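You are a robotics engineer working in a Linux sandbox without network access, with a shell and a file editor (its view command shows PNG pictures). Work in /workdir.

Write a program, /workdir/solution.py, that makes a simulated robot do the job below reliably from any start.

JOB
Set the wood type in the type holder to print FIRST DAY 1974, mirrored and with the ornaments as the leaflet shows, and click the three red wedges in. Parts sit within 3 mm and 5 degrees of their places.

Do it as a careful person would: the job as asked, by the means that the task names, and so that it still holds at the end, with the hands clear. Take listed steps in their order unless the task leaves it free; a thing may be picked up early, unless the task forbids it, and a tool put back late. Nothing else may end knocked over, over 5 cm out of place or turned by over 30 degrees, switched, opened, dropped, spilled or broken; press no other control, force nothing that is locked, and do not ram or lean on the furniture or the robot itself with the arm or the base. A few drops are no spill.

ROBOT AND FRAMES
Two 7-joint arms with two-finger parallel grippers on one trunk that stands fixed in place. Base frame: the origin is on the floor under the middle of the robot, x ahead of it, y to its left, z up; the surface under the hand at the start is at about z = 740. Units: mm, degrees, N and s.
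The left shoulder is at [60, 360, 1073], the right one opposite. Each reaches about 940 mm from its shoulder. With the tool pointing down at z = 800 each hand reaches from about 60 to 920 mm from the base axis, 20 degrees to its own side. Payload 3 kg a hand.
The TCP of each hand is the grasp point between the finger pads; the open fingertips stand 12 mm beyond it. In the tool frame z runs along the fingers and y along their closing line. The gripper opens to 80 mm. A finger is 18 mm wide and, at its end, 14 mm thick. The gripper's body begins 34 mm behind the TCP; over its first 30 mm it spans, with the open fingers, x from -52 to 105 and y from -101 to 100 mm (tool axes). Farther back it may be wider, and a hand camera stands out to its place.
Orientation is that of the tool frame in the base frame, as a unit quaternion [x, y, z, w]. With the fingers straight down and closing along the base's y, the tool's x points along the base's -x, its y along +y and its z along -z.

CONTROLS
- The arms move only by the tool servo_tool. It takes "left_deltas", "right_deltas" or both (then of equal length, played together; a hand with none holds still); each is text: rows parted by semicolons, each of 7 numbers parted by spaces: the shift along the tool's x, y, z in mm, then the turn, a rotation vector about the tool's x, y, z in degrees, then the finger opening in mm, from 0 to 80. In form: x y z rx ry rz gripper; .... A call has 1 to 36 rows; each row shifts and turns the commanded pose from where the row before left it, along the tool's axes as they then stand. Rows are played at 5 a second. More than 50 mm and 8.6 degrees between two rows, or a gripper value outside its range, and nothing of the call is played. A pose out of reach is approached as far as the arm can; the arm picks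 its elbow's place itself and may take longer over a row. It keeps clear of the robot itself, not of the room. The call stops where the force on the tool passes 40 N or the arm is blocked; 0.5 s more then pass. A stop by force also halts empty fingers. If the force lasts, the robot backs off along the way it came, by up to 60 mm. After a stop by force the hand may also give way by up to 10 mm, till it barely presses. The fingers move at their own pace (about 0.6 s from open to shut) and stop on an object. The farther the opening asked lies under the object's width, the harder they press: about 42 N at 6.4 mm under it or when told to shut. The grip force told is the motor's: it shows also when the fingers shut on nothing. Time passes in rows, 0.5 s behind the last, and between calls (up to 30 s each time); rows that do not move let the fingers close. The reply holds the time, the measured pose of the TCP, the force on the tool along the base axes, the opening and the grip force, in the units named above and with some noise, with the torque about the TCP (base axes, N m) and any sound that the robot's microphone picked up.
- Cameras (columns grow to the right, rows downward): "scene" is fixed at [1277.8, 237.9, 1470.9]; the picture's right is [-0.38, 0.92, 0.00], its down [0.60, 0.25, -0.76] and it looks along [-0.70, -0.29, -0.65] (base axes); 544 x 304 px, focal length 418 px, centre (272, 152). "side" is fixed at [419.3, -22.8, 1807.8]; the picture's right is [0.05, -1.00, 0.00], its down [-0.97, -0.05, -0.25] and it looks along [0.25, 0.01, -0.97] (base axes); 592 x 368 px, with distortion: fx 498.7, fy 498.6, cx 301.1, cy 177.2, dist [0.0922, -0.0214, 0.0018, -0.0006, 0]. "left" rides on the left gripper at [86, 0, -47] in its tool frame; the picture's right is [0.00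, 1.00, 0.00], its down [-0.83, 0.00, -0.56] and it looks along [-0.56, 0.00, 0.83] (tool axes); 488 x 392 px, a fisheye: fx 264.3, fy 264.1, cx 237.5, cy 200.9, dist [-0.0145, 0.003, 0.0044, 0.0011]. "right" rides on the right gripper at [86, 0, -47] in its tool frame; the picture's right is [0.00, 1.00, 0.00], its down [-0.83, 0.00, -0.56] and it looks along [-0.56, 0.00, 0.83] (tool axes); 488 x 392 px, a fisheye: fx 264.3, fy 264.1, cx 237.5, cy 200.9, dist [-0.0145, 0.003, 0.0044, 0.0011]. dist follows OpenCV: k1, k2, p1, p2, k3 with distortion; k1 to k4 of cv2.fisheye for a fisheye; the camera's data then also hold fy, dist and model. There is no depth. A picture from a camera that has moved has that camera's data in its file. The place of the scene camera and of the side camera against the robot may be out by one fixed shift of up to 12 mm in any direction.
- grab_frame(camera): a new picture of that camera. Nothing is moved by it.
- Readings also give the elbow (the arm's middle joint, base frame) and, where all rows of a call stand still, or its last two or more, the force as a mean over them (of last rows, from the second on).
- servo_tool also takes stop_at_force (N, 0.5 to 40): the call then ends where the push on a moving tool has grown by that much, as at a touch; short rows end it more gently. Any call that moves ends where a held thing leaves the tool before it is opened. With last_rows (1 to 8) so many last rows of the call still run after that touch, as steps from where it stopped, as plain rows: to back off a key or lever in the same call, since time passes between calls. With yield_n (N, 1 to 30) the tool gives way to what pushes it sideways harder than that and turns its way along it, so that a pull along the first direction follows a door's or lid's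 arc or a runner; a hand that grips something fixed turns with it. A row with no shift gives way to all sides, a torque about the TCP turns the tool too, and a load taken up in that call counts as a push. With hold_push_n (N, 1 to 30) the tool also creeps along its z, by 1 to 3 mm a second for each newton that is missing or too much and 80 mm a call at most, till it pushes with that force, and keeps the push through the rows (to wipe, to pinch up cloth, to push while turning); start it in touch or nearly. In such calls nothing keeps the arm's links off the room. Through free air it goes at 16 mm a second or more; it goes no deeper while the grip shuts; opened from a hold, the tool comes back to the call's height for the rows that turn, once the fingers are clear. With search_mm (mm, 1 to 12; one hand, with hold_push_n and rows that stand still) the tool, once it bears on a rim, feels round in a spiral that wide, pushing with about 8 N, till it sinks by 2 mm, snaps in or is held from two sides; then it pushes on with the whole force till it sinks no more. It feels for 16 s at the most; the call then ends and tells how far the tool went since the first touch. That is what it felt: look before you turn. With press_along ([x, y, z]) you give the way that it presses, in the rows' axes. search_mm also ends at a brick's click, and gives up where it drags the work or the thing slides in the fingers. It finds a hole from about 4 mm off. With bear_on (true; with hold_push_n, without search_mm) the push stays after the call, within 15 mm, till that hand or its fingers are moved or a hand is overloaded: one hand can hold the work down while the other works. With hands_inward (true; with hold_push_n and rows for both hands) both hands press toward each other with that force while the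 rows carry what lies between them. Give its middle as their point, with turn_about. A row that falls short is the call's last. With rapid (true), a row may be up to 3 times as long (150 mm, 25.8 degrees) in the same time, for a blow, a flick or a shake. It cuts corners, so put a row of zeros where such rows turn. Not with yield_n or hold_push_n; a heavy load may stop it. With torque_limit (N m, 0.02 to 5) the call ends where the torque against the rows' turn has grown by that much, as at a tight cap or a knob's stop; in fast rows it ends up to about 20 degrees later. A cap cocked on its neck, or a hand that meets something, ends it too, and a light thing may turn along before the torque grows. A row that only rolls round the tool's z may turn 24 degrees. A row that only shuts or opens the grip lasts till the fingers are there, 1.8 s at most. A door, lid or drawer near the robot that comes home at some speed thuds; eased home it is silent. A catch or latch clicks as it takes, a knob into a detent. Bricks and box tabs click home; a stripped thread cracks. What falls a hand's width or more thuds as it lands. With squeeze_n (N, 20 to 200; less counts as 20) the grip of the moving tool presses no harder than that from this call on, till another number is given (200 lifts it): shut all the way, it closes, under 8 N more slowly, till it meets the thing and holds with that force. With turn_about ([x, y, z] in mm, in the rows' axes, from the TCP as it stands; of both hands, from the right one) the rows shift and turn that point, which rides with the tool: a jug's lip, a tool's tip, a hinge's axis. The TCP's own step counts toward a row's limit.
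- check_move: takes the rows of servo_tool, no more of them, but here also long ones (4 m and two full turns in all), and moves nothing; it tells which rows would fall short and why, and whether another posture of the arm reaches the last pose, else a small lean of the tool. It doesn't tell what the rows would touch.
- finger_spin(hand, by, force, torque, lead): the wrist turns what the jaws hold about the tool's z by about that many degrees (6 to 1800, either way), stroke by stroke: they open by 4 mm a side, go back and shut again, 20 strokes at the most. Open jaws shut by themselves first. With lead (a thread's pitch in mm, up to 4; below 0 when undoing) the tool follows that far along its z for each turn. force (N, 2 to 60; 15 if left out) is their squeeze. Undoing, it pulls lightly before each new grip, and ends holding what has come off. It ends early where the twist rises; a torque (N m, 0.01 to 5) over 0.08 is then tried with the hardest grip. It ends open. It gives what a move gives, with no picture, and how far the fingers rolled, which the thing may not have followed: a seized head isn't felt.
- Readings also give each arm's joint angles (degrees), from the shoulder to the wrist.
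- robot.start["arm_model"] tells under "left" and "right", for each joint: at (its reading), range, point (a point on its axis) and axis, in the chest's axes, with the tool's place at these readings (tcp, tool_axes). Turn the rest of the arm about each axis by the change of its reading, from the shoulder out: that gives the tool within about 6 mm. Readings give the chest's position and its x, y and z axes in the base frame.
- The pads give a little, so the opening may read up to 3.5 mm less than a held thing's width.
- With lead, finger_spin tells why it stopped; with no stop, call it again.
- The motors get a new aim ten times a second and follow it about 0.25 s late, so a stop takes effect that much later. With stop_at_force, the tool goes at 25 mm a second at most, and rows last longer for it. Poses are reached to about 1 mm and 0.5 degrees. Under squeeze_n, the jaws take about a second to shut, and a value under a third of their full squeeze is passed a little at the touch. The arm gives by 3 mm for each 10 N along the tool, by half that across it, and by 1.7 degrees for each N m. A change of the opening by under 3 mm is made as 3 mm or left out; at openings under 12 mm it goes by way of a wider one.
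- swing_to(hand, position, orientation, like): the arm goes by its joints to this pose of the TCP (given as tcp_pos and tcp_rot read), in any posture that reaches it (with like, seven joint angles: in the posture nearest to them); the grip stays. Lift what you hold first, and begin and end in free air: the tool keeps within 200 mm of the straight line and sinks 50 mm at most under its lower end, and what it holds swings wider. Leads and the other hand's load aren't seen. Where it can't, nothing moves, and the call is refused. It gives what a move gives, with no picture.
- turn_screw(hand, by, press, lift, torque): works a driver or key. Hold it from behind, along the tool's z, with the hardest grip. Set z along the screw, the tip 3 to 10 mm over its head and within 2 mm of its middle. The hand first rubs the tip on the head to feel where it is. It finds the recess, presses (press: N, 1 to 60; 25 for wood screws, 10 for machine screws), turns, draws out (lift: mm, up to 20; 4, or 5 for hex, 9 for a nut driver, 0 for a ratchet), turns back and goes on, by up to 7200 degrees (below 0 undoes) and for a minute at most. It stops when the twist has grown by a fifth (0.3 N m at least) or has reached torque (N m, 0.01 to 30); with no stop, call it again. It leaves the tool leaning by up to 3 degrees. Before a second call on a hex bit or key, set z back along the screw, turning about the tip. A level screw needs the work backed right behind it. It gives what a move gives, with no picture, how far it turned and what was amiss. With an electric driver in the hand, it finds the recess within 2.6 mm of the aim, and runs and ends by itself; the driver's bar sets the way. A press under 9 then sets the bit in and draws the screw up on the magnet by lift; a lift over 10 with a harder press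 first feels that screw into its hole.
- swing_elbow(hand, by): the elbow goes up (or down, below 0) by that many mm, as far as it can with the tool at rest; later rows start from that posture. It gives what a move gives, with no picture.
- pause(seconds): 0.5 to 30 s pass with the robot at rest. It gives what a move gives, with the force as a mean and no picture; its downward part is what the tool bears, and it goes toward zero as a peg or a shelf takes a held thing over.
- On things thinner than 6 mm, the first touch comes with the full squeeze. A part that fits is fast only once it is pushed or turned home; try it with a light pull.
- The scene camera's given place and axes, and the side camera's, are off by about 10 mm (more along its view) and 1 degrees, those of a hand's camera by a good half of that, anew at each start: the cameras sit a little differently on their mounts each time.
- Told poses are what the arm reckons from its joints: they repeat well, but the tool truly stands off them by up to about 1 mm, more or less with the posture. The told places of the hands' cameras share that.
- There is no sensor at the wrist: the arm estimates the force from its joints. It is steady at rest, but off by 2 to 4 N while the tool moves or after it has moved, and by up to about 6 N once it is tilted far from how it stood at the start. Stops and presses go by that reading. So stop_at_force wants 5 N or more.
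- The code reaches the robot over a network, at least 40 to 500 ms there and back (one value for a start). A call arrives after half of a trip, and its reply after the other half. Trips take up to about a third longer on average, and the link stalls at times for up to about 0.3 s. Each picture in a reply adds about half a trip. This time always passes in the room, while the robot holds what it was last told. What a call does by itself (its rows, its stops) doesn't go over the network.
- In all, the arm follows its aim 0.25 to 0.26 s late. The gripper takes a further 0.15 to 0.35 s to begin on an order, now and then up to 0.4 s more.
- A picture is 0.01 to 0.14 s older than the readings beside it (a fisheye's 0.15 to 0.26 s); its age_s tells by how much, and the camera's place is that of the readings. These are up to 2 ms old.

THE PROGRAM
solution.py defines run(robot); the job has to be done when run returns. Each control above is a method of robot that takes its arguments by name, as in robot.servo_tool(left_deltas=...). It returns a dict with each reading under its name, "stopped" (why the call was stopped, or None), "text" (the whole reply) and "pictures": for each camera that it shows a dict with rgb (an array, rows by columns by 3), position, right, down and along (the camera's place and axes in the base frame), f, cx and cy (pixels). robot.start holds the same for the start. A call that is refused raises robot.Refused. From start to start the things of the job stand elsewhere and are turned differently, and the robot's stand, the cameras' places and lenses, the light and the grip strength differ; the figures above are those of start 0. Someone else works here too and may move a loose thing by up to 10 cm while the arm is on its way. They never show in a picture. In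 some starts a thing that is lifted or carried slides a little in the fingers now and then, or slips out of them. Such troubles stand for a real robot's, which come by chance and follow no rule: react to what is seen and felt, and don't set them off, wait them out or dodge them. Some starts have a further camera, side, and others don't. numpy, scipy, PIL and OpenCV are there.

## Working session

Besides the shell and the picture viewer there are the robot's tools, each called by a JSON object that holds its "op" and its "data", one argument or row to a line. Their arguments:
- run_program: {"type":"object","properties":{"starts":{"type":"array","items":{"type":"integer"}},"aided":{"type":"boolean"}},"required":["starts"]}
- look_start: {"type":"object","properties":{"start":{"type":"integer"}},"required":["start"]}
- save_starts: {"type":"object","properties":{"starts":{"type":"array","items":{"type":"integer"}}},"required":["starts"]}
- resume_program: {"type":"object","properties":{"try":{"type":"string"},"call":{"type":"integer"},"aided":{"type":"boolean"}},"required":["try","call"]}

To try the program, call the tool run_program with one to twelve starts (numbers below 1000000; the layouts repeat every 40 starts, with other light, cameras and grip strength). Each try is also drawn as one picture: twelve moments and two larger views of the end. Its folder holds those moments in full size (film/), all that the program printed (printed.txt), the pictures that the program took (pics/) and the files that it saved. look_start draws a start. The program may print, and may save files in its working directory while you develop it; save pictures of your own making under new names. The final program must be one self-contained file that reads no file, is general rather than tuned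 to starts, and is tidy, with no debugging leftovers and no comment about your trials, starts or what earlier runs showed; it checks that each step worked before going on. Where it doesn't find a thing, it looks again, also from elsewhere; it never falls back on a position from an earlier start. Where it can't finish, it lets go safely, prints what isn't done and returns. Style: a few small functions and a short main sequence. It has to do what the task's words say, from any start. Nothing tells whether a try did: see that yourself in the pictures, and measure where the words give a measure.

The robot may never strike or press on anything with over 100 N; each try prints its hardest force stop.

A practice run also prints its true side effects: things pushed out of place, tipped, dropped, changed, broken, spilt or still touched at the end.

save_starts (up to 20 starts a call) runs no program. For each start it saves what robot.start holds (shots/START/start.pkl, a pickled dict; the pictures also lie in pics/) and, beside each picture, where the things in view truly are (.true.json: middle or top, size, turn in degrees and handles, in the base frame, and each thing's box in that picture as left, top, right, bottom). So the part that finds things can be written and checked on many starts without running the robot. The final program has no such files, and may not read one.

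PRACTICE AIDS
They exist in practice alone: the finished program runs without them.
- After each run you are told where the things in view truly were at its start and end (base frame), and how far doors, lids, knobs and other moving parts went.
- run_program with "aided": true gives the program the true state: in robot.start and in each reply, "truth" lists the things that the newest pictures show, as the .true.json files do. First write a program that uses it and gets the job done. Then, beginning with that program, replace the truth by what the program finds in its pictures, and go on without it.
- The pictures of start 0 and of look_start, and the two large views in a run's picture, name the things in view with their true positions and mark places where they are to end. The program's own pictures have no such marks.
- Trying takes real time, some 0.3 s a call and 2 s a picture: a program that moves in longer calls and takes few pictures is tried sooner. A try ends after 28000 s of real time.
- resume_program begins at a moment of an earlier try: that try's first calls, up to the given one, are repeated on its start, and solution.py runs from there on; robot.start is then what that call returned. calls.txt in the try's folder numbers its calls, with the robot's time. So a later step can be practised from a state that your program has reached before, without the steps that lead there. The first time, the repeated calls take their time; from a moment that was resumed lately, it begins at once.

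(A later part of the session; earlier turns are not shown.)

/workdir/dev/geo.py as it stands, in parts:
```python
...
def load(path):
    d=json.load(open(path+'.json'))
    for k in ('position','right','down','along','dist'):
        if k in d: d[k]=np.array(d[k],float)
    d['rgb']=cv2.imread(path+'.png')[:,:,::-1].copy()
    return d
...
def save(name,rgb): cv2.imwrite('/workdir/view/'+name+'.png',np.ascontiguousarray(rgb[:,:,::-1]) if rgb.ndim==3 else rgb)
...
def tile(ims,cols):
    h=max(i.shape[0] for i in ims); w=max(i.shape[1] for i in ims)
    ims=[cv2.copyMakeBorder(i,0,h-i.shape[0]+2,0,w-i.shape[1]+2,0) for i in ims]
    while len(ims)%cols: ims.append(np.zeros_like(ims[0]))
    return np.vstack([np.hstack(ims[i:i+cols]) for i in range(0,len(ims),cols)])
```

```bash
cd /workdir; ls; ls dev dev/parts runs; cat dev/parts/a_things.py
```

```text
dev
pics
runs
shots
solution.py
start0
view
dev:
__pycache__
build.sh
cal0.pkl
core.py
dv.py
fits0.pkl
fits1.pkl
geo.py
mv.py
parts
sheet.py
summ.py
t1.py
t10.py
t2.py
t3.py
t4.py
t5.py
t6.py
t7.py
t8.py
t9.py

dev/parts:
a_things.py
b_view.py

runs:
003_start3
004_start0
005_start0
006_start0
007_start0
008_start12
008_start16
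008_start32
008_start33
008_start5
"""Set FIRST DAY 1974 in wood type, mirrored, in the type holder and click the three wedges in.

Lengths are in mm, angles in degrees, poses are 4 x 4 matrices in the base frame. A part's own frame has its
origin in the middle of its foot, x along the row and z up to its face.
"""
from dataclasses import dataclass, field
from functools import lru_cache
from itertools import product

import cv2
import numpy as np
from scipy.ndimage import gaussian_filter1d
from scipy.optimize import least_squares, linear_sum_assignment
from scipy.spatial.transform import Rotation

# ---------------------------------------------------------------- what the things look like

TABLE = 740.0
RIM, FLOOR = TABLE + 22, TABLE + 10
BODY, FACE = 20.0, 22.8
STROKE = 2.8

# Width along the row, depth across it and the strokes of the face, mirrored as they are cut.
KINDS = {
    "F": (13.0, 20.8, "3 -7.4 3 7.2 -3.6 7.2; 3 .2 -2.4 .2"),
    "I": (10.0, 20.8, "0 -7.4 0 7.4"),
    "R": (14.9, 20.8, "3.8 -7.3 3.8 7.1 -.9 7.1 -2.9 6 -4 3.4 -3.2 .6 -.6 -.4 3.8 -.4; -.3 -1 -4.2 -7.3"),
    "S": (14.4, 20.8, "-3.6 5 -1.5 7 1.6 6.9 3.7 4.8 3.2 1.4 -3.2 -1.4 -3.7 -4.8 -1.6 -6.9 1.5 -7 3.6 -5"),
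    "T": (15.6, 20.8, "-5.2 7.3 5.2 7.3; 0 7.3 0 -7.3"),
    "D": (16.0, 20.8, "4.4 -7.3 4.4 7.3 0 7.1 -2.6 5.8 -4.5 2.2 -4.5 -2.2 -2.6 -5.8 0 -7.1 4.4 -7.3"),
    "A": (17.2, 20.8, "-5.5 -7.5 0 7.4 5.5 -7.5; -3.5 -2.9 3.5 -2.9"),
    "Y": (16.4, 20.8, "-4.9 7.3 0 -.2 4.9 7.3; 0 -.2 0 -7.3"),
    "1": (11.6, 20.8, "-1.7 -7.3 -1.7 7.5 2.2 4.5"),
    "9": (14.0, 20.8, "-4.1 3.1 -2.8 6 0 7.3 2.8 6 4 3.1 2.8 .2 0 -1.4 -2.8 .2 -4.1 3.1 -3.6 -2 -1.6 -5.8 1.9 -7.2"),
    "7": (14.2, 20.8, "4.1 7.2 -4.3 7.2 1.4 -7.2"),
    "4": (16.0, 20.8, "-2.2 -7.2 -2.2 7.4 5 -3 -4.7 -3"),
    "star": (16.3, 20.8, "0 6.7 1.5 2.6 5.9 3.4 3 0 5.9 -3.4 1.5 -2.6 0 -6.7 -1.5 -2.6 -5.9 -3.4 -3 0 -5.9 3.4 -1.5 2.6"),
    "horn": (33.0, 20.8, "-12.4 1 -8 -3.1 -4 -5.6 0 -6.9 4 -5.4 8 -2.5 13.2 3.6; -13.3 .6 -10.9 4.8 -10.3 0;"
                         "0 -6.9 -4.3 -4.8 -4 -.5 0 1.5 4 -.5 4.3 -4.8 0 -6.9"),
    "waves": (33.0, 50.5, ""),
    "wedge": (14.0, 20.6, ""),
    "E": (13.5, 20.8, "-3.5 -7.3 3.3 -7.3 3.3 7.3 -3.5 7.3; 3.3 0 -2.3 0"),
    "L": (12.6, 20.8, "3 7.3 3 -7.3 -3.5 -7.3"),
    "2": (14.7, 20.8, "4 4.4 1.4 7 -1.5 6.9 -3.7 4.5 -3.2 1.7 4.2 -7.2 -4.2 -7.2"),
}
SAME_BOTH_WAYS = {"I", "S", "star", "waves", "wedge"}
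WEDGE_HEIGHT, WEDGE_FOOT, WEDGE_TAPER = 20.7, (8.0, 18.8), 8.3

# The holder seen from above: its outline and its pockets as middle x, middle y, length, width.
OUTLINE = (0.0, 0.0, 176.0, 112.0)
POCKETS = [(22.7, 33.5, 83.85, 21.85), (22.7, 0.0, 98.05, 21.85), (22.7, -33.5, 104.0, 21.85), (-61.7, 0.0, 34.1, 51.5)]
# What the leaflet puts into each pocket, from its right end on; a wedge closes each of the three rows.
LINES = [["F", "I", "R", "S", "T"], ["D", "A", "Y", "horn"], ["star", "1", "9", "7", "4", "star"], ["waves"]]


def numbers(text):
    """Point lists from text: x y x y ..., parted by semicolons."""
    return [np.array(part.split(), float).reshape(-1, 2) for part in text.split(";") if part.strip()]


def rectangle(x, y, length, width, z=0.0):
    return np.array([[x + i * length / 2, y + j * width / 2, z] for i, j in ((-1, -1), (1, -1), (1, 1), (-1, 1))])


@lru_cache(None)
def solid(kind):
    """Corners of a part's body and its faces as lists of corner numbers, anticlockwise from outside."""
    size = KINDS[kind][:2]
    levels = [(size, 0), (size, BODY)]
    if kind == "wedge":
        levels = [(WEDGE_FOOT, 0), (size, WEDGE_TAPER), (size, WEDGE_HEIGHT)]
    corners = np.vstack([rectangle(0, 0, *extent, z) for extent, z in levels])
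    last = len(corners) - 4
    sides = [[k + i, k + (i + 1) % 4, k + 4 + (i + 1) % 4, k + 4 + i] for k in range(0, last, 4) for i in range(4)]
    return corners, np.array([[last, last + 1, last + 2, last + 3], [3, 2, 1, 0]] + sides)


@lru_cache(None)
def glyph(kind):
    """The raised face as a bitmap of 8 px a mm, and the matrix that takes its pixels to the part's x, y."""
    width, depth, text = KINDS[kind]
    strokes, thickness = numbers(text), STROKE
    if kind == "waves":
        x = np.linspace(-13.5, 13.5, 25)
        strokes, thickness = [np.c_[x, y - 2.1 * np.sin(x * np.pi / 14)] for y in (-20, -10, 0, 10, 20)], 1.8
    bitmap = np.zeros((int(depth * 8), int(width * 8)), np.uint8)
    middle = (np.array(bitmap.shape[::-1]) - 1) / 2
    lines = [np.int32((stroke * 8 + middle) * 16) for stroke in strokes]
    if kind == "star":
        cv2.fillPoly(bitmap, lines, 255, shift=4)
    else:
        cv2.polylines(bitmap, lines, False, 255, round(thickness * 8), shift=4)
    return bitmap, np.array([[1 / 8, 0, -middle[0] / 8], [0, 1 / 8, -middle[1] / 8], [0, 0, 1]])


# ---------------------------------------------------------------- poses


def pose(position=(0, 0, 0), turn=(0, 0, 0)):
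    """A pose from a position and a rotation vector."""
    matrix = np.eye(4)
    matrix[:3, :3] = cv2.Rodrigues(np.radians(np.array(turn, float)))[0]
    matrix[:3, 3] = position
    return matrix


def upright(x, y, z, yaw):
    return pose((x, y, z), (0, 0, yaw))


def shifted(matrix, shift):
    return pose(shift) @ matrix


def inverse(matrix):
    return np.linalg.inv(matrix)


def apply(matrix, points):
    return np.asarray(points, float) @ matrix[:3, :3].T + matrix[:3, 3]


def turn_of(matrix):
    return Rotation.from_matrix(matrix[:3, :3]).as_rotvec(degrees=True)


def yaw_of(matrix):
    return np.degrees(np.arctan2(matrix[1, 0], matrix[0, 0]))


def tilt_of(matrix):
    return np.degrees(np.arccos(np.clip(matrix[2, 2], -1, 1)))


def wrapped(angle, period=360):
    return (angle + period / 2) % period - period / 2


def unit(vector):
    return vector / np.linalg.norm(vector, axis=-1, keepdims=True)


def apart(a, b):
    """Distance between two points, seen from above."""
    return float(np.hypot(a[0] - b[0], a[1] - b[1]))


@dataclass(eq=False)
class Part:
    kind: str
    pose: np.ndarray
    misfit: float = 0.0
    seated: bool = False

    @property
    def middle(self):
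        return apply(self.pose, (0, 0, BODY / 2))

    @property
    def corners(self):
        return apply(self.pose, rectangle(0, 0, *KINDS[self.kind][:2])[[0, 1, 2, 3] * 2] + np.repeat([[0, 0, 0], [0, 0, FACE]], 4, 0))
```

```bash
cd /workdir; cat dev/parts/b_view.py; cat dev/geo.py; cat dev/dv.py; cat dev/mv.py; cat dev/build.sh
```

```text
# ---------------------------------------------------------------- pictures


class View:
    """A picture of a hand camera, with the camera's true mount taken into account."""

    def __init__(self, picture, camera, tool=None, opening=80.0):
        self.picture, self.camera, self.tool, self.opening = picture, camera, tool, opening
        left, _, right = np.linalg.svd(np.array([picture[axis] for axis in ("right", "down", "along")], float).T)
        self.told = pose(picture["position"])
        self.told[:3, :3] = left @ right
        self.focal = np.array([picture["f"], picture.get("fy", picture["f"])])
        self.centre = np.array([picture["cx"], picture["cy"]])
        rgb = np.asarray(picture["rgb"], np.float32)
        if camera.balance is None:
            grey = np.median(rgb[20:200, 100:-100].reshape(-1, 3), axis=0)
            camera.balance = np.float32(grey.mean() / grey)
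        glare = np.clip((rgb.min(axis=2, keepdims=True) - 215) / 30, 0, 1)
        red, green, blue = np.moveaxis(rgb * (camera.balance * (1 - glare) + glare), 2, 0)
        self.grey = (red + green + blue) / 3
        self.wood = np.maximum(np.minimum(red - blue, 3 * (green - blue)), 0)
        self.red = np.maximum(red - green - 1.2 * np.maximum(green - blue, 0), 0)

    @property
    def pose(self):
        return self.told @ self.camera.mount

    @property
    def eye(self):
        return self.pose[:3, 3]

    def bent(self, angle):
        return angle * np.polyval([*self.picture["dist"][::-1], 1], angle ** 2)

    def project(self, points, mount=None):
        at = self.pose if mount is None else self.told @ mount
        local = (np.asarray(points, float) - at[:3, 3]) @ at[:3, :3]
        radius = np.hypot(local[..., :1], local[..., 1:2]) + 1e-9
        return local[..., :2] * self.bent(np.arctan2(radius, local[..., 2:])) / radius * self.focal + self.centre

    def ray(self, pixel):
        flat = (np.asarray(pixel, float) - self.centre) / self.focal
        radius = np.linalg.norm(flat) + 1e-9
        angles = np.linspace(0, 1.4, 200)
        angle = np.interp(radius, self.bent(angles), angles)
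        return self.pose[:3, :3] @ np.r_[flat / radius * np.sin(angle), np.cos(angle)]

    def on_level(self, pixel, z):
        ray = self.ray(pixel)
        return self.eye + ray * (z - self.eye[2]) / min(ray[2], -1e-3)

    @property
    def clear(self):
        """1 where the picture shows the room, 0 outside the lens and on the hand's own fingers."""
        if not hasattr(self, "_clear"):
            self._clear = np.zeros(self.grey.shape, np.float32)
            cv2.circle(self._clear, np.int32(self.centre).tolist(), int(self.focal[0] * 1.0), 1, -1)
            self._clear[[0, -1]] = self._clear[:, [0, -1]] = 0
            for side, (low, high) in product((1, -1), FINGER_OUTLINES):
                corners = np.array(list(product(*zip(low, high)))) + (0, self.opening / 2, 0)
                outline = self.project(apply(self.tool, corners * (1, side, 1)))
                cv2.fillConvexPoly(self._clear, cv2.convexHull(np.int32(outline)), 0)
        return self._clear

    def sample(self, image, points, smooth=cv2.INTER_LINEAR):
        """The image's values where these points (rows by columns by 3) appear."""
        return cv2.remap(image, np.float32(self.project(points)), None, smooth)

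    def shows(self, points):
        return bool(self.sample(self.clear, np.reshape(points, (1, -1, 3))).min() > 0.5)

    def colour_of(self, kind):
        return self.red if kind == "wedge" else self.wood


FINGER_OUTLINES = [((-10, -1, -10), (10, 15, 13)), ((-12, 7, -40), (12, 28, -8)), ((-33, -40, -60), (33, 80, -33))]


class Patch:
    """A small undistorted cut-out of a view round a point, onto which parts can be drawn for comparison."""

    FINE = 3

    def __init__(self, view, point, radius):
        self.view, self.eye = view, view.eye
        along = unit(point - self.eye)
        right = unit(np.cross(view.pose[:3, 1], along))
        axes = np.array([right, np.cross(along, right), along])
        self.scale = min(view.focal[0] / np.linalg.norm(point - self.eye), 48 / radius)
        focal = self.scale * np.linalg.norm(point - self.eye)
        self.size = 2 * int(radius * self.scale + 3)
        steps = (np.arange(self.size) - (self.size - 1) / 2) / focal
        self.points = self.eye + along + steps[None, :, None] * axes[0] + steps[:, None, None] * axes[1]
        middle = (self.size * self.FINE - 1) / 2
        lens = np.array([[focal * self.FINE, 0, middle], [0, focal * self.FINE, middle], [0, 0, 1]])
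        self.matrix = lens @ np.c_[axes, -axes @ self.eye]

    def read(self, image):
        return self.view.sample(image, self.points)

    def canvas(self):
        return np.zeros((self.size * self.FINE,) * 2, np.uint8)

    def outline(self, points):
        image = points @ self.matrix[:, :3].T + self.matrix[:, 3]
        return np.int32(np.clip(image[:, :2] / np.maximum(image[:, 2:], 1), -4000, 4000) * 16)

    def shrunk(self, canvas):
        small = cv2.resize(canvas, (self.size,) * 2, interpolation=cv2.INTER_AREA)
        return cv2.GaussianBlur(np.float32(small) / 255, (5, 5), 0.7)

    def silhouette(self, points):
        return self.shrunk(cv2.fillConvexPoly(self.canvas(), cv2.convexHull(self.outline(points)), 255, shift=4)) > 0.3

    def draw(self, kind, at):
        """How much of each pixel every face of the part covers with its own colour."""
        corners, faces = solid(kind)
        corners = apply(at, corners)
        normals = np.cross(corners[faces[:, 1]] - corners[faces[:, 0]], corners[faces[:, 2]] - corners[faces[:, 1]])
        facing = faces[np.einsum("ij,ij->i", normals, self.eye - corners[faces[:, 0]]) > 0]
        outline, labels = self.outline(corners), self.canvas()
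        for number, face in enumerate(facing):
            cv2.fillConvexPoly(labels, outline[face], number + 1, shift=4)
        if kind != "wedge" and apply(inverse(at), self.eye)[2] > BODY:
            bitmap, to_part = glyph(kind)
            for z in (BODY, (BODY + FACE) / 2, FACE):
                warp = self.matrix @ at @ np.array([[1, 0, 0], [0, 1, 0], [0, 0, z], [0, 0, 1]]) @ to_part
                labels[cv2.warpPerspective(bitmap, warp, labels.shape, flags=cv2.INTER_NEAREST) > 0] = 0
        return np.array([self.shrunk(cv2.compare(labels, n + 1, cv2.CMP_EQ)) for n in range(max(len(facing), 1))])


class Sighting:
    """The pixels of one view that tell about one part: its own and those close round it, but no other part's."""

    def __init__(self, view, part, others=(), margin=4.0):
        self.patch = patch = Patch(view, part.middle, np.linalg.norm([*KINDS[part.kind][:2], FACE + 3]) / 2 + margin)
        self.colour = patch.read(view.colour_of(part.kind))
        own = np.uint8(patch.silhouette(part.corners))
        depth = cv2.distanceTransform(own, cv2.DIST_L2, 3) - cv2.distanceTransform(1 - own, cv2.DIST_L2, 3)
        self.used = (depth > -margin * patch.scale - 1) & (patch.read(view.clear) > 0.9)
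        distance = np.linalg.norm(part.middle - patch.eye)
        for other in others:
            if other is not part and apart(other.middle, part.middle) < 90:
                covered = cv2.dilate(np.uint8(patch.silhouette(other.corners)), np.ones((5, 5))) > 0
                behind = np.linalg.norm(other.middle - patch.eye) > distance
                self.used &= ~(covered & (depth < 2)) if behind else ~covered
        self.seen = float(self.used[depth > 0].mean()) if own.any() else 0.0

    def errors(self, kind, at):
        """Differences between the picture and the drawn part, as shares of the part's colour."""
        faces, colour = self.patch.draw(kind, at)[:, self.used], self.colour[self.used]
        terms = np.vstack([np.ones_like(colour), faces.sum(axis=0), faces])
        gains = np.linalg.solve(terms @ terms.T + np.diag([1e-3, 1e-3] + [3.0] * len(faces)), terms @ colour)
        return (colour - gains @ terms) / max(gains[1], 8.0)


ON_LEVEL = np.array([[1, 0, 0, 0, 0, 0], [0, 1, 0, 0, 0, 0], [0, 0, 0, 0, 0, 4.0]])


def nudged(at, step):
    """A part's pose after a small shift and turn about its middle, both along the base's axes."""
    middle = apply(at, (0, 0, BODY / 2))
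    return pose(middle + step[:3], step[3:]) @ pose(-middle) @ at


def fit_part(views, part, others=(), freedoms=ON_LEVEL, rounds=6):
    """The part moved along the given freedoms to where its drawing matches the views best."""
    at, misfit = part.pose, 9.0
    for number in range(rounds):
        if number % 3 == 0:
            guess = Part(part.kind, at)
            sightings = [Sighting(view, guess, [other for other in others if other is not part]) for view in views]
            sightings = [sighting for sighting in sightings if sighting.seen > 0.3]
            if not sightings:
                return Part(part.kind, at, 9.0)
            probe = (1.0 if number == 0 else 0.5) / min(sighting.patch.scale for sighting in sightings)

        def errors(amounts):
            return np.concatenate([s.errors(part.kind, nudged(at, amounts @ freedoms)) for s in sightings])

        now = errors(np.zeros(len(freedoms)))
        slopes = np.array([errors(step) - errors(-step) for step in np.eye(len(freedoms)) * probe]) / (2 * probe)
        weighted = slopes / np.hypot(1, now / 0.25)
        step = -np.linalg.solve(weighted @ slopes.T + 0.3 * np.eye(len(freedoms)), weighted @ now)
        trials = {k: float(np.sqrt(np.mean(errors(np.clip(k * step, -3, 3)) ** 2))) for k in (0.5, 1, 2)}
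        best = min(trials, key=trials.get)
        at, misfit = nudged(at, np.clip(best * step, -3, 3) @ freedoms), trials[best]
    return Part(part.kind, at, misfit)


import numpy as np, cv2, json
from scipy.spatial.transform import Rotation as Rot
def load(path):
    d=json.load(open(path+'.json'))
    for k in ('position','right','down','along','dist'):
        if k in d: d[k]=np.array(d[k],float)
    d['rgb']=cv2.imread(path+'.png')[:,:,::-1].copy()
    return d
def axes(p):
    A=np.array([p['right'],p['down'],p['along']],float).T
    u,s,vt=np.linalg.svd(A); return u@vt
def project(p,X):
    X=np.asarray(X,float); c=(X-p['position'])@axes(p)
    x,y,z=c[...,0],c[...,1],c[...,2]
    fy=p.get('fy',p['f'])
    if p.get('model')=='fisheye':
        r=np.hypot(x,y)+1e-12; th=np.arctan2(r,z); k=p['dist']; t2=th*th
        s=th*(1+t2*(k[0]+t2*(k[1]+t2*(k[2]+t2*k[3]))))/r
        return np.stack([p['f']*x*s+p['cx'],fy*y*s+p['cy']],-1)
    x=x/z;y=y/z
    if 'dist' in p:
        k1,k2,p1,p2,k3=p['dist']; r2=x*x+y*y; s=1+r2*(k1+r2*(k2+r2*k3))
        x,y=x*s+2*p1*x*y+p2*(r2+2*x*x), y*s+p1*(r2+2*y*y)+2*p2*x*y
    return np.stack([p['f']*x+p['cx'],fy*y+p['cy']],-1)
def rays(p,uv):
    uv=np.asarray(uv,float); fy=p.get('fy',p['f'])
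    x=(uv[...,0]-p['cx'])/p['f']; y=(uv[...,1]-p['cy'])/fy
    if p.get('model')=='fisheye':
        rd=np.hypot(x,y)+1e-12; th=rd.copy(); k=p['dist']
        for _ in range(8):
            t2=th*th; th=rd/(1+t2*(k[0]+t2*(k[1]+t2*(k[2]+t2*k[3]))))
        c=np.stack([x/rd*np.sin(th),y/rd*np.sin(th),np.cos(th)],-1)
    else:
        if 'dist' in p:
            k1,k2,p1,p2,k3=p['dist']; x0,y0=x,y
            for _ in range(10):
                r2=x*x+y*y; s=1+r2*(k1+r2*(k2+r2*k3))
                x,y=(x0-2*p1*x*y-p2*(r2+2*x*x))/s,(y0-p1*(r2+2*y*y)-2*p2*x*y)/s
        c=np.stack([x,y,np.ones_like(x)],-1); c/=np.linalg.norm(c,axis=-1,keepdims=True)
    return c@axes(p).T
def on_plane(p,uv,z):
    d=rays(p,uv); t=(z-p['position'][2])/d[...,2]
    return p['position']+d*t[...,None]
def rectify(p,origin,ex,ey,w,h,res,interp=cv2.INTER_CUBIC):
    """picture of a plane: columns along ex, rows along -ey, centred on origin"""
    a=(np.arange(int(w/res))+.5)*res-w/2; b=-((np.arange(int(h/res))+.5)*res-h/2)
    X=np.asarray(origin,float)+a[None,:,None]*np.asarray(ex,float)+b[:,None,None]*np.asarray(ey,float)
    uv=project(p,X).astype(np.float32)
    return cv2.remap(p['rgb'],uv[...,0],uv[...,1],interp)
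def save(name,rgb): cv2.imwrite('/workdir/view/'+name+'.png',np.ascontiguousarray(rgb[:,:,::-1]) if rgb.ndim==3 else rgb)
def corr(p,m):
    q=dict(p); A=axes(p); q['position']=p['position']+A@m[:3]; B=A@Rot.from_rotvec(np.radians(m[3:])).as_matrix()
    q['right'],q['down'],q['along']=B.T; return q
def tile(ims,cols):
    h=max(i.shape[0] for i in ims); w=max(i.shape[1] for i in ims)
    ims=[cv2.copyMakeBorder(i,0,h-i.shape[0]+2,0,w-i.shape[1]+2,0) for i in ims]
    while len(ims)%cols: ims.append(np.zeros_like(ims[0]))
    return np.vstack([np.hstack(ims[i:i+cols]) for i in range(0,len(ims),cols)])
import pickle, time, sys, os, json, glob
import numpy as np, cv2
import core as C
from core import *
from geo import save, tile, load
np.set_printoptions(precision=2,suppress=True,linewidth=160)
class Cam:
    def __init__(s,m=None): s.mount=np.eye(4) if m is None else pose(m[:3],m[3:]); s.balance=None
def toolof(rep,h):
    T=pose(rep[h+'_tcp_pos']); T[:3,:3]=Rotation.from_quat(rep[h+'_tcp_rot']).as_matrix(); return T
def logviews(path,cams):
    L=pickle.load(open(path,'rb'))
    for e in L: e['view']=View(e['pic'],cams[e['hand']],toolof(e['rep'],e['hand']),e['rep'][e['hand']+'_grip_width'])
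    return L
def show_fit(view,part,others=(),n=130):
    s=Sighting(view,part,others); d=s.patch.draw(part.kind,part.pose).sum(0)
    rgb=s.patch.read(np.asarray(view.picture['rgb'])); e=np.zeros(s.used.shape,np.float32); 
    if s.used.any(): e[s.used]=s.errors(part.kind,part.pose)
    a=np.clip(cv2.resize(rgb,(n,n),interpolation=cv2.INTER_CUBIC)*1.3,0,255).astype(np.uint8)
    b=cv2.resize(np.clip(128+e*200,0,255).astype(np.uint8)*s.used,(n,n),interpolation=cv2.INTER_NEAREST)
    cs,_=cv2.findContours(np.uint8(cv2.resize(d,(n,n),interpolation=cv2.INTER_CUBIC)>.5),cv2.RETR_LIST,cv2.CHAIN_APPROX_NONE); cv2.drawContours(a,cs,-1,(0,255,0),1)
    cv2.putText(a,'%s %.2f'%(part.kind,part.misfit),(2,12),0,.4,(255,255,0),1)
    return np.vstack([a,np.dstack([b]*3)])
import numpy as np
from scipy.spatial.transform import Rotation as Rot
class Arm:
    def __init__(s,robot,name):
        s.r=robot; s.n=name; s.last=robot.start
        s.p=np.array(robot.start[name+'_tcp_pos'],float); s.R=Rot.from_quat(robot.start[name+'_tcp_rot']); s.g=80
    def sync(s,rep):
        s.last=rep
        s.p=np.array(rep[s.n+'_tcp_pos'],float); s.R=Rot.from_quat(rep[s.n+'_tcp_rot'])
    def rows(s,p,R,g,step=45,ang=8):
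        p=np.asarray(p,float); rv=(s.R.inv()*R).as_rotvec()
        n=int(max(1,np.ceil(np.linalg.norm(p-s.p)/step),np.ceil(np.degrees(np.linalg.norm(rv))/ang)))
        out=[];Rc=s.R
        for i in range(n):
            d=Rc.inv().apply((p-s.p)/n)
            out.append(' '.join('%.3f'%v for v in (*d,*np.degrees(rv/n),g)))
            Rc=Rc*Rot.from_rotvec(rv/n)
        return out
    def go(s,p,R=None,g=None,step=45,ang=8,extra=0,show=True,**kw):
        if R is None: R=s.R
        if g is not None: s.g=g
        rows=s.rows(p,R,s.g,step,ang)+['0 0 0 0 0 0 %.1f'%s.g]*extra
        rep=s.r.servo_tool(**{s.n+'_deltas':'; '.join(rows)},**kw)
        s.sync(rep)
        if show: print(s.n,'go',np.round(p,1),'->',s.p,'rot err %.2f'%np.degrees((s.R.inv()*R).magnitude()),'F',rep[s.n+'_force'],'w',rep[s.n+'_grip_width'],rep['stopped'],'t',rep['t'],list(rep.get('pictures',{})))
        return rep
def down(yaw=0,pitch=0):
    """pitch>0: fingers point forward (camera looks more level); pitch<0: camera looks straight down at -34"""
    return Rot.from_euler('z',yaw,degrees=True)*Rot.from_euler('y',-pitch,degrees=True)*Rot.from_quat([0,1,0,0])
def cam_to_tcp(c,R): return np.asarray(c,float)-R.apply([86,0,-47])
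import pickle
LOG=[]
def snap(arm,tag='',cam=None):
    g=arm.r.grab_frame(camera=cam or arm.n); p=g['pictures'][cam or arm.n]
    LOG.append(dict(tag=tag,pic=p,hand=arm.n,rep={k:v for k,v in arm.last.items() if k not in('pictures',)},truth=g.get('truth')))
    return p
def dump(): pickle.dump(LOG,open('log.pkl','wb'))
class Arm2(Arm):
    """keeps the commanded pose"""
    def go(s,p,R=None,g=None,step=45,ang=8,extra=0,show=True,**kw):
        if R is None: R=s.R
        if g is not None: s.g=g
        p=np.array(p,float)
        rows=s.rows(p,R,s.g,step,ang)+['0 0 0 0 0 0 %.1f'%s.g]*extra
        rep=s.r.servo_tool(**{s.n+'_deltas':'; '.join(rows)},**kw); s.last=rep
        m=np.array(rep[s.n+'_tcp_pos']); Q=Rot.from_quat(rep[s.n+'_tcp_rot'])
        np.set_printoptions(precision=2,suppress=True)
        if show: print(s.n,'go',np.round(p,1),'err',m-p,np.degrees((Q*R.inv()).as_rotvec()),'F',rep[s.n+'_force'],'w',rep[s.n+'_grip_width'],rep[s.n+'_grip_force'],rep['stopped'],'t',rep['t'],[l for l in rep['text'].split('\n') if not l.startswith(('left','right','chest','t:'))])
        s.m=m
        if rep['stopped']: s.sync(rep)
        else: s.p,s.R=p,R
        return rep
def thing(robot,name,i=0): return [t for t in robot.start['truth'] if t['name']==name][i]
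#!/bin/sh
cat /workdir/dev/parts/[a-z]_*.py > /workdir/dev/core.py
```

```bash
cd /workdir; cat dev/t4.py; cat solution.py; cat dev/sheet.py
```

```text
from geo import *
import pickle
from scipy.optimize import least_squares
from scipy.ndimage import map_coordinates, gaussian_filter1d
L=[e for e in pickle.load(open('/workdir/runs/005_start0/log.pkl','rb')) if e['tag']=='holder']
def corr(p,m,off=np.zeros(6)):
    q=dict(p); A=axes(p); q['position']=p['position']+A@m[:3]+off[:3]; B=Rot.from_rotvec(np.radians(off[3:])).as_matrix()@A@Rot.from_rotvec(np.radians(m[3:])).as_matrix()
    q['right'],q['down'],q['along']=B.T; return q
dims0=np.array([[-88,88,-56,56],[-19,65,22.6,44.4],[-26,72,-10.9,10.9],[-29,75,-44.4,-22.6],[-78.5,-44.5,-25.7,25.7]],float)
def pts(d,k=14):
    P=[];N=[]
    t=np.linspace(.08,.92,k)
    for i,(x0,x1,y0,y1) in enumerate(d):
        for a,b,n in (((x0,y0),(x1,y0),(0,-1)),((x0,y1),(x1,y1),(0,1)),((x0,y0),(x0,y1),(-1,0)),((x1,y0),(x1,y1),(1,0))):
            P.append(np.outer(1-t,a)+np.outer(t,b)); N.append(np.tile(n,(k,1)))
    return np.vstack(P),np.vstack(N)
def world(P,h):
    c,s=np.cos(np.radians(h[3])),np.sin(np.radians(h[3]))
    return np.c_[P@np.array([[c,s],[-s,c]])+h[:2],np.full(len(P),h[2])]
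def unpack(x):
    d=dims0.copy(); d[1:]=x[16:32].reshape(4,4)
    return {'right':x[:6],'left':x[6:12]},x[12:16],d,x[32:].reshape(-1,6)
x=np.r_[np.zeros(12),708,3,762,-91,dims0[1:].ravel(),np.zeros(6*len(L))]
for it,rng in enumerate((16,12,8,4,3,2.5,2.5)):
    M,h,d,off=unpack(x); P,N=pts(d); obs=[]
    for e,o in zip(L,off):
        q=corr(e['pic'],M[e['hand']],o); uv=project(q,world(P,h)); T=np.c_[-N[:,1],N[:,0]]
        tt=project(q,world(P+T*.1,h))-uv; nn=project(q,world(P+N*.1,h))-uv
        n=np.c_[-tt[:,1],tt[:,0]]; n/=np.linalg.norm(n,axis=1)[:,None]; n*=np.sign((n*nn).sum(1))[:,None]
        tt/=np.linalg.norm(tt,axis=1)[:,None]
        g=q['rgb'].astype(float).mean(2); s=np.arange(-rng-2,rng+2.01,.25)
        prof=0
        for a in (-2,-1,0,1,2):
            S=uv[:,None]+s[None,:,None]*n[:,None]+a*tt[:,None]
            prof=prof+map_coordinates(g,[S[...,1],S[...,0]],order=1)/5
        gr=gaussian_filter1d(prof,2.5,axis=1,order=1)*4
        gr[:56]=np.abs(gr[:56]) if it>2 else 0
        gr[:,:8]=0;gr[:,-8:]=0
        k=gr.argmax(1).clip(1,len(s)-2); i=np.arange(len(k)); a,b,c=gr[i,k-1],gr[i,k],gr[i,k+1]
        dd=s[k]+.25*.5*(a-c)/np.minimum(a-2*b+c,-1e-6)
        ok=(b>3)&(k>8)&(k<len(s)-9)&(uv[:,0]>5)&(uv[:,0]<483)&(uv[:,1]>5)&(uv[:,1]<385)
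        obs.append((uv+dd[:,None]*n,n,ok))
    def res(x,raw=False):
        M,h,d,off=unpack(x); W=world(pts(d)[0],h); r=[]
        for e,o,(uv,n,ok) in zip(L,off,obs):
            r.append((((project(corr(e['pic'],M[e['hand']],o),W)-uv)*n).sum(1))[ok])
        if raw: return r
        return np.r_[np.concatenate(r),(off*[1,1,1,10,10,10]).ravel()*(1 if it>3 else 30),(d-dims0).ravel()*(0.01 if it>3 else 30),x[:12]*.02]
    x=least_squares(res,x,loss='soft_l1',f_scale=.3,max_nfev=12).x
    print(it,np.round([np.median(np.abs(r)) for r in res(x,True)],2))
M,h,d,off=unpack(x); np.set_printoptions(precision=2,suppress=True)
print(M,h);print(d);print(np.c_[(d[:,0]+d[:,1])/2,(d[:,2]+d[:,3])/2,d[:,1]-d[:,0],d[:,3]-d[:,2]]);print(off)
pickle.dump((M,h,d,off),open('cal0.pkl','wb'))
import sys; sys.path.insert(0,'/workdir/dev')
from mv import *
def run(robot):
    R=Arm2(robot,'right'); L=Arm2(robot,'left')
    h=np.array(thing(robot,'type holder')['centre'],float)
    L.go([450,380,1000],down(0,25),show=False,extra=1); snap(L,'leaflet')
    R.go([450,-100,1000],down(0,25),show=False,extra=1); snap(R,'leaflet')
    for A,B,sg,ys in ((R,L,1,(60,-140,-330)),(L,R,-1,(80,260,450))):
        B.go([400,450*sg,1000],down(),show=False)
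        sh=np.array([60,-360*sg,0]); al=np.degrees(np.arctan2(h[1]-sh[1],h[0]-sh[0]))
        for yaw,z in ((0,900),(-70,870),(70,870)):
            q=down(al+yaw); p=np.array([h[0],h[1],z]); d=np.hypot(*(p-sh)[:2])
            if d>760: p[:2]=sh[:2]+(p-sh)[:2]*760/d
            A.go(p,q,show=False,extra=1); snap(A,'holder')
        for i,y in enumerate(ys):
            for x in (480,620,760)[::1-2*(i%2)]:
                p=np.array([x,y,910.]); d=np.hypot(*(p-sh)[:2])
                if d>780: p[:2]=sh[:2]+(p-sh)[:2]*780/d
                A.go(p,down(),show=False,extra=1); snap(A,'survey')
    dump()
import sys,cv2,numpy as np,glob
# usage: sheet.py out scale cols rot180 files...
out,sc,cols,rot=sys.argv[1],float(sys.argv[2]),int(sys.argv[3]),int(sys.argv[4])
ims=[]
for f in sys.argv[5:]:
    im=cv2.imread(f)
    if rot: im=im[::-1,::-1]
    im=cv2.resize(im,None,fx=sc,fy=sc,interpolation=cv2.INTER_CUBIC if sc>1 else cv2.INTER_AREA)
    cv2.putText(im,f.split('/')[-1][:-4],(5,16),0,.5,(0,255,255),1); ims.append(im)
h=max(i.shape[0] for i in ims); w=max(i.shape[1] for i in ims)
ims=[cv2.copyMakeBorder(i,0,h-i.shape[0],0,w-i.shape[1],0) for i in ims]
while len(ims)%cols: ims.append(np.zeros_like(ims[0]))
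cv2.imwrite('/workdir/view/'+out+'.png',np.vstack([np.hstack(ims[i:i+cols]) for i in range(0,len(ims),cols)]))
```

```bash
cd /workdir/dev; cat > t11.py <<'E'
from dv import *
ims=[]
for s in (5,12,16,32,33):
    L=pickle.load(open(f'/workdir/runs/008_start{s}/log.pkl','rb'))
    ims+= [cv2.resize(np.asarray(e['pic']['rgb']),None,fx=.7,fy=.7,interpolation=cv2.INTER_AREA) for e in L if e['tag']=='leaflet']
    ims+= [cv2.resize(np.asarray(e['pic']['rgb']),None,fx=.7,fy=.7,interpolation=cv2.INTER_AREA) for e in L if e['tag']=='holder'][3:5]
save('a',tile(ims,4))
E
python3 t11.py; python3 sheet.py b 1 3 0 ../shots/{5,12,16,32,33,0}/pics/*scene.png
```

```text
(no output)
```

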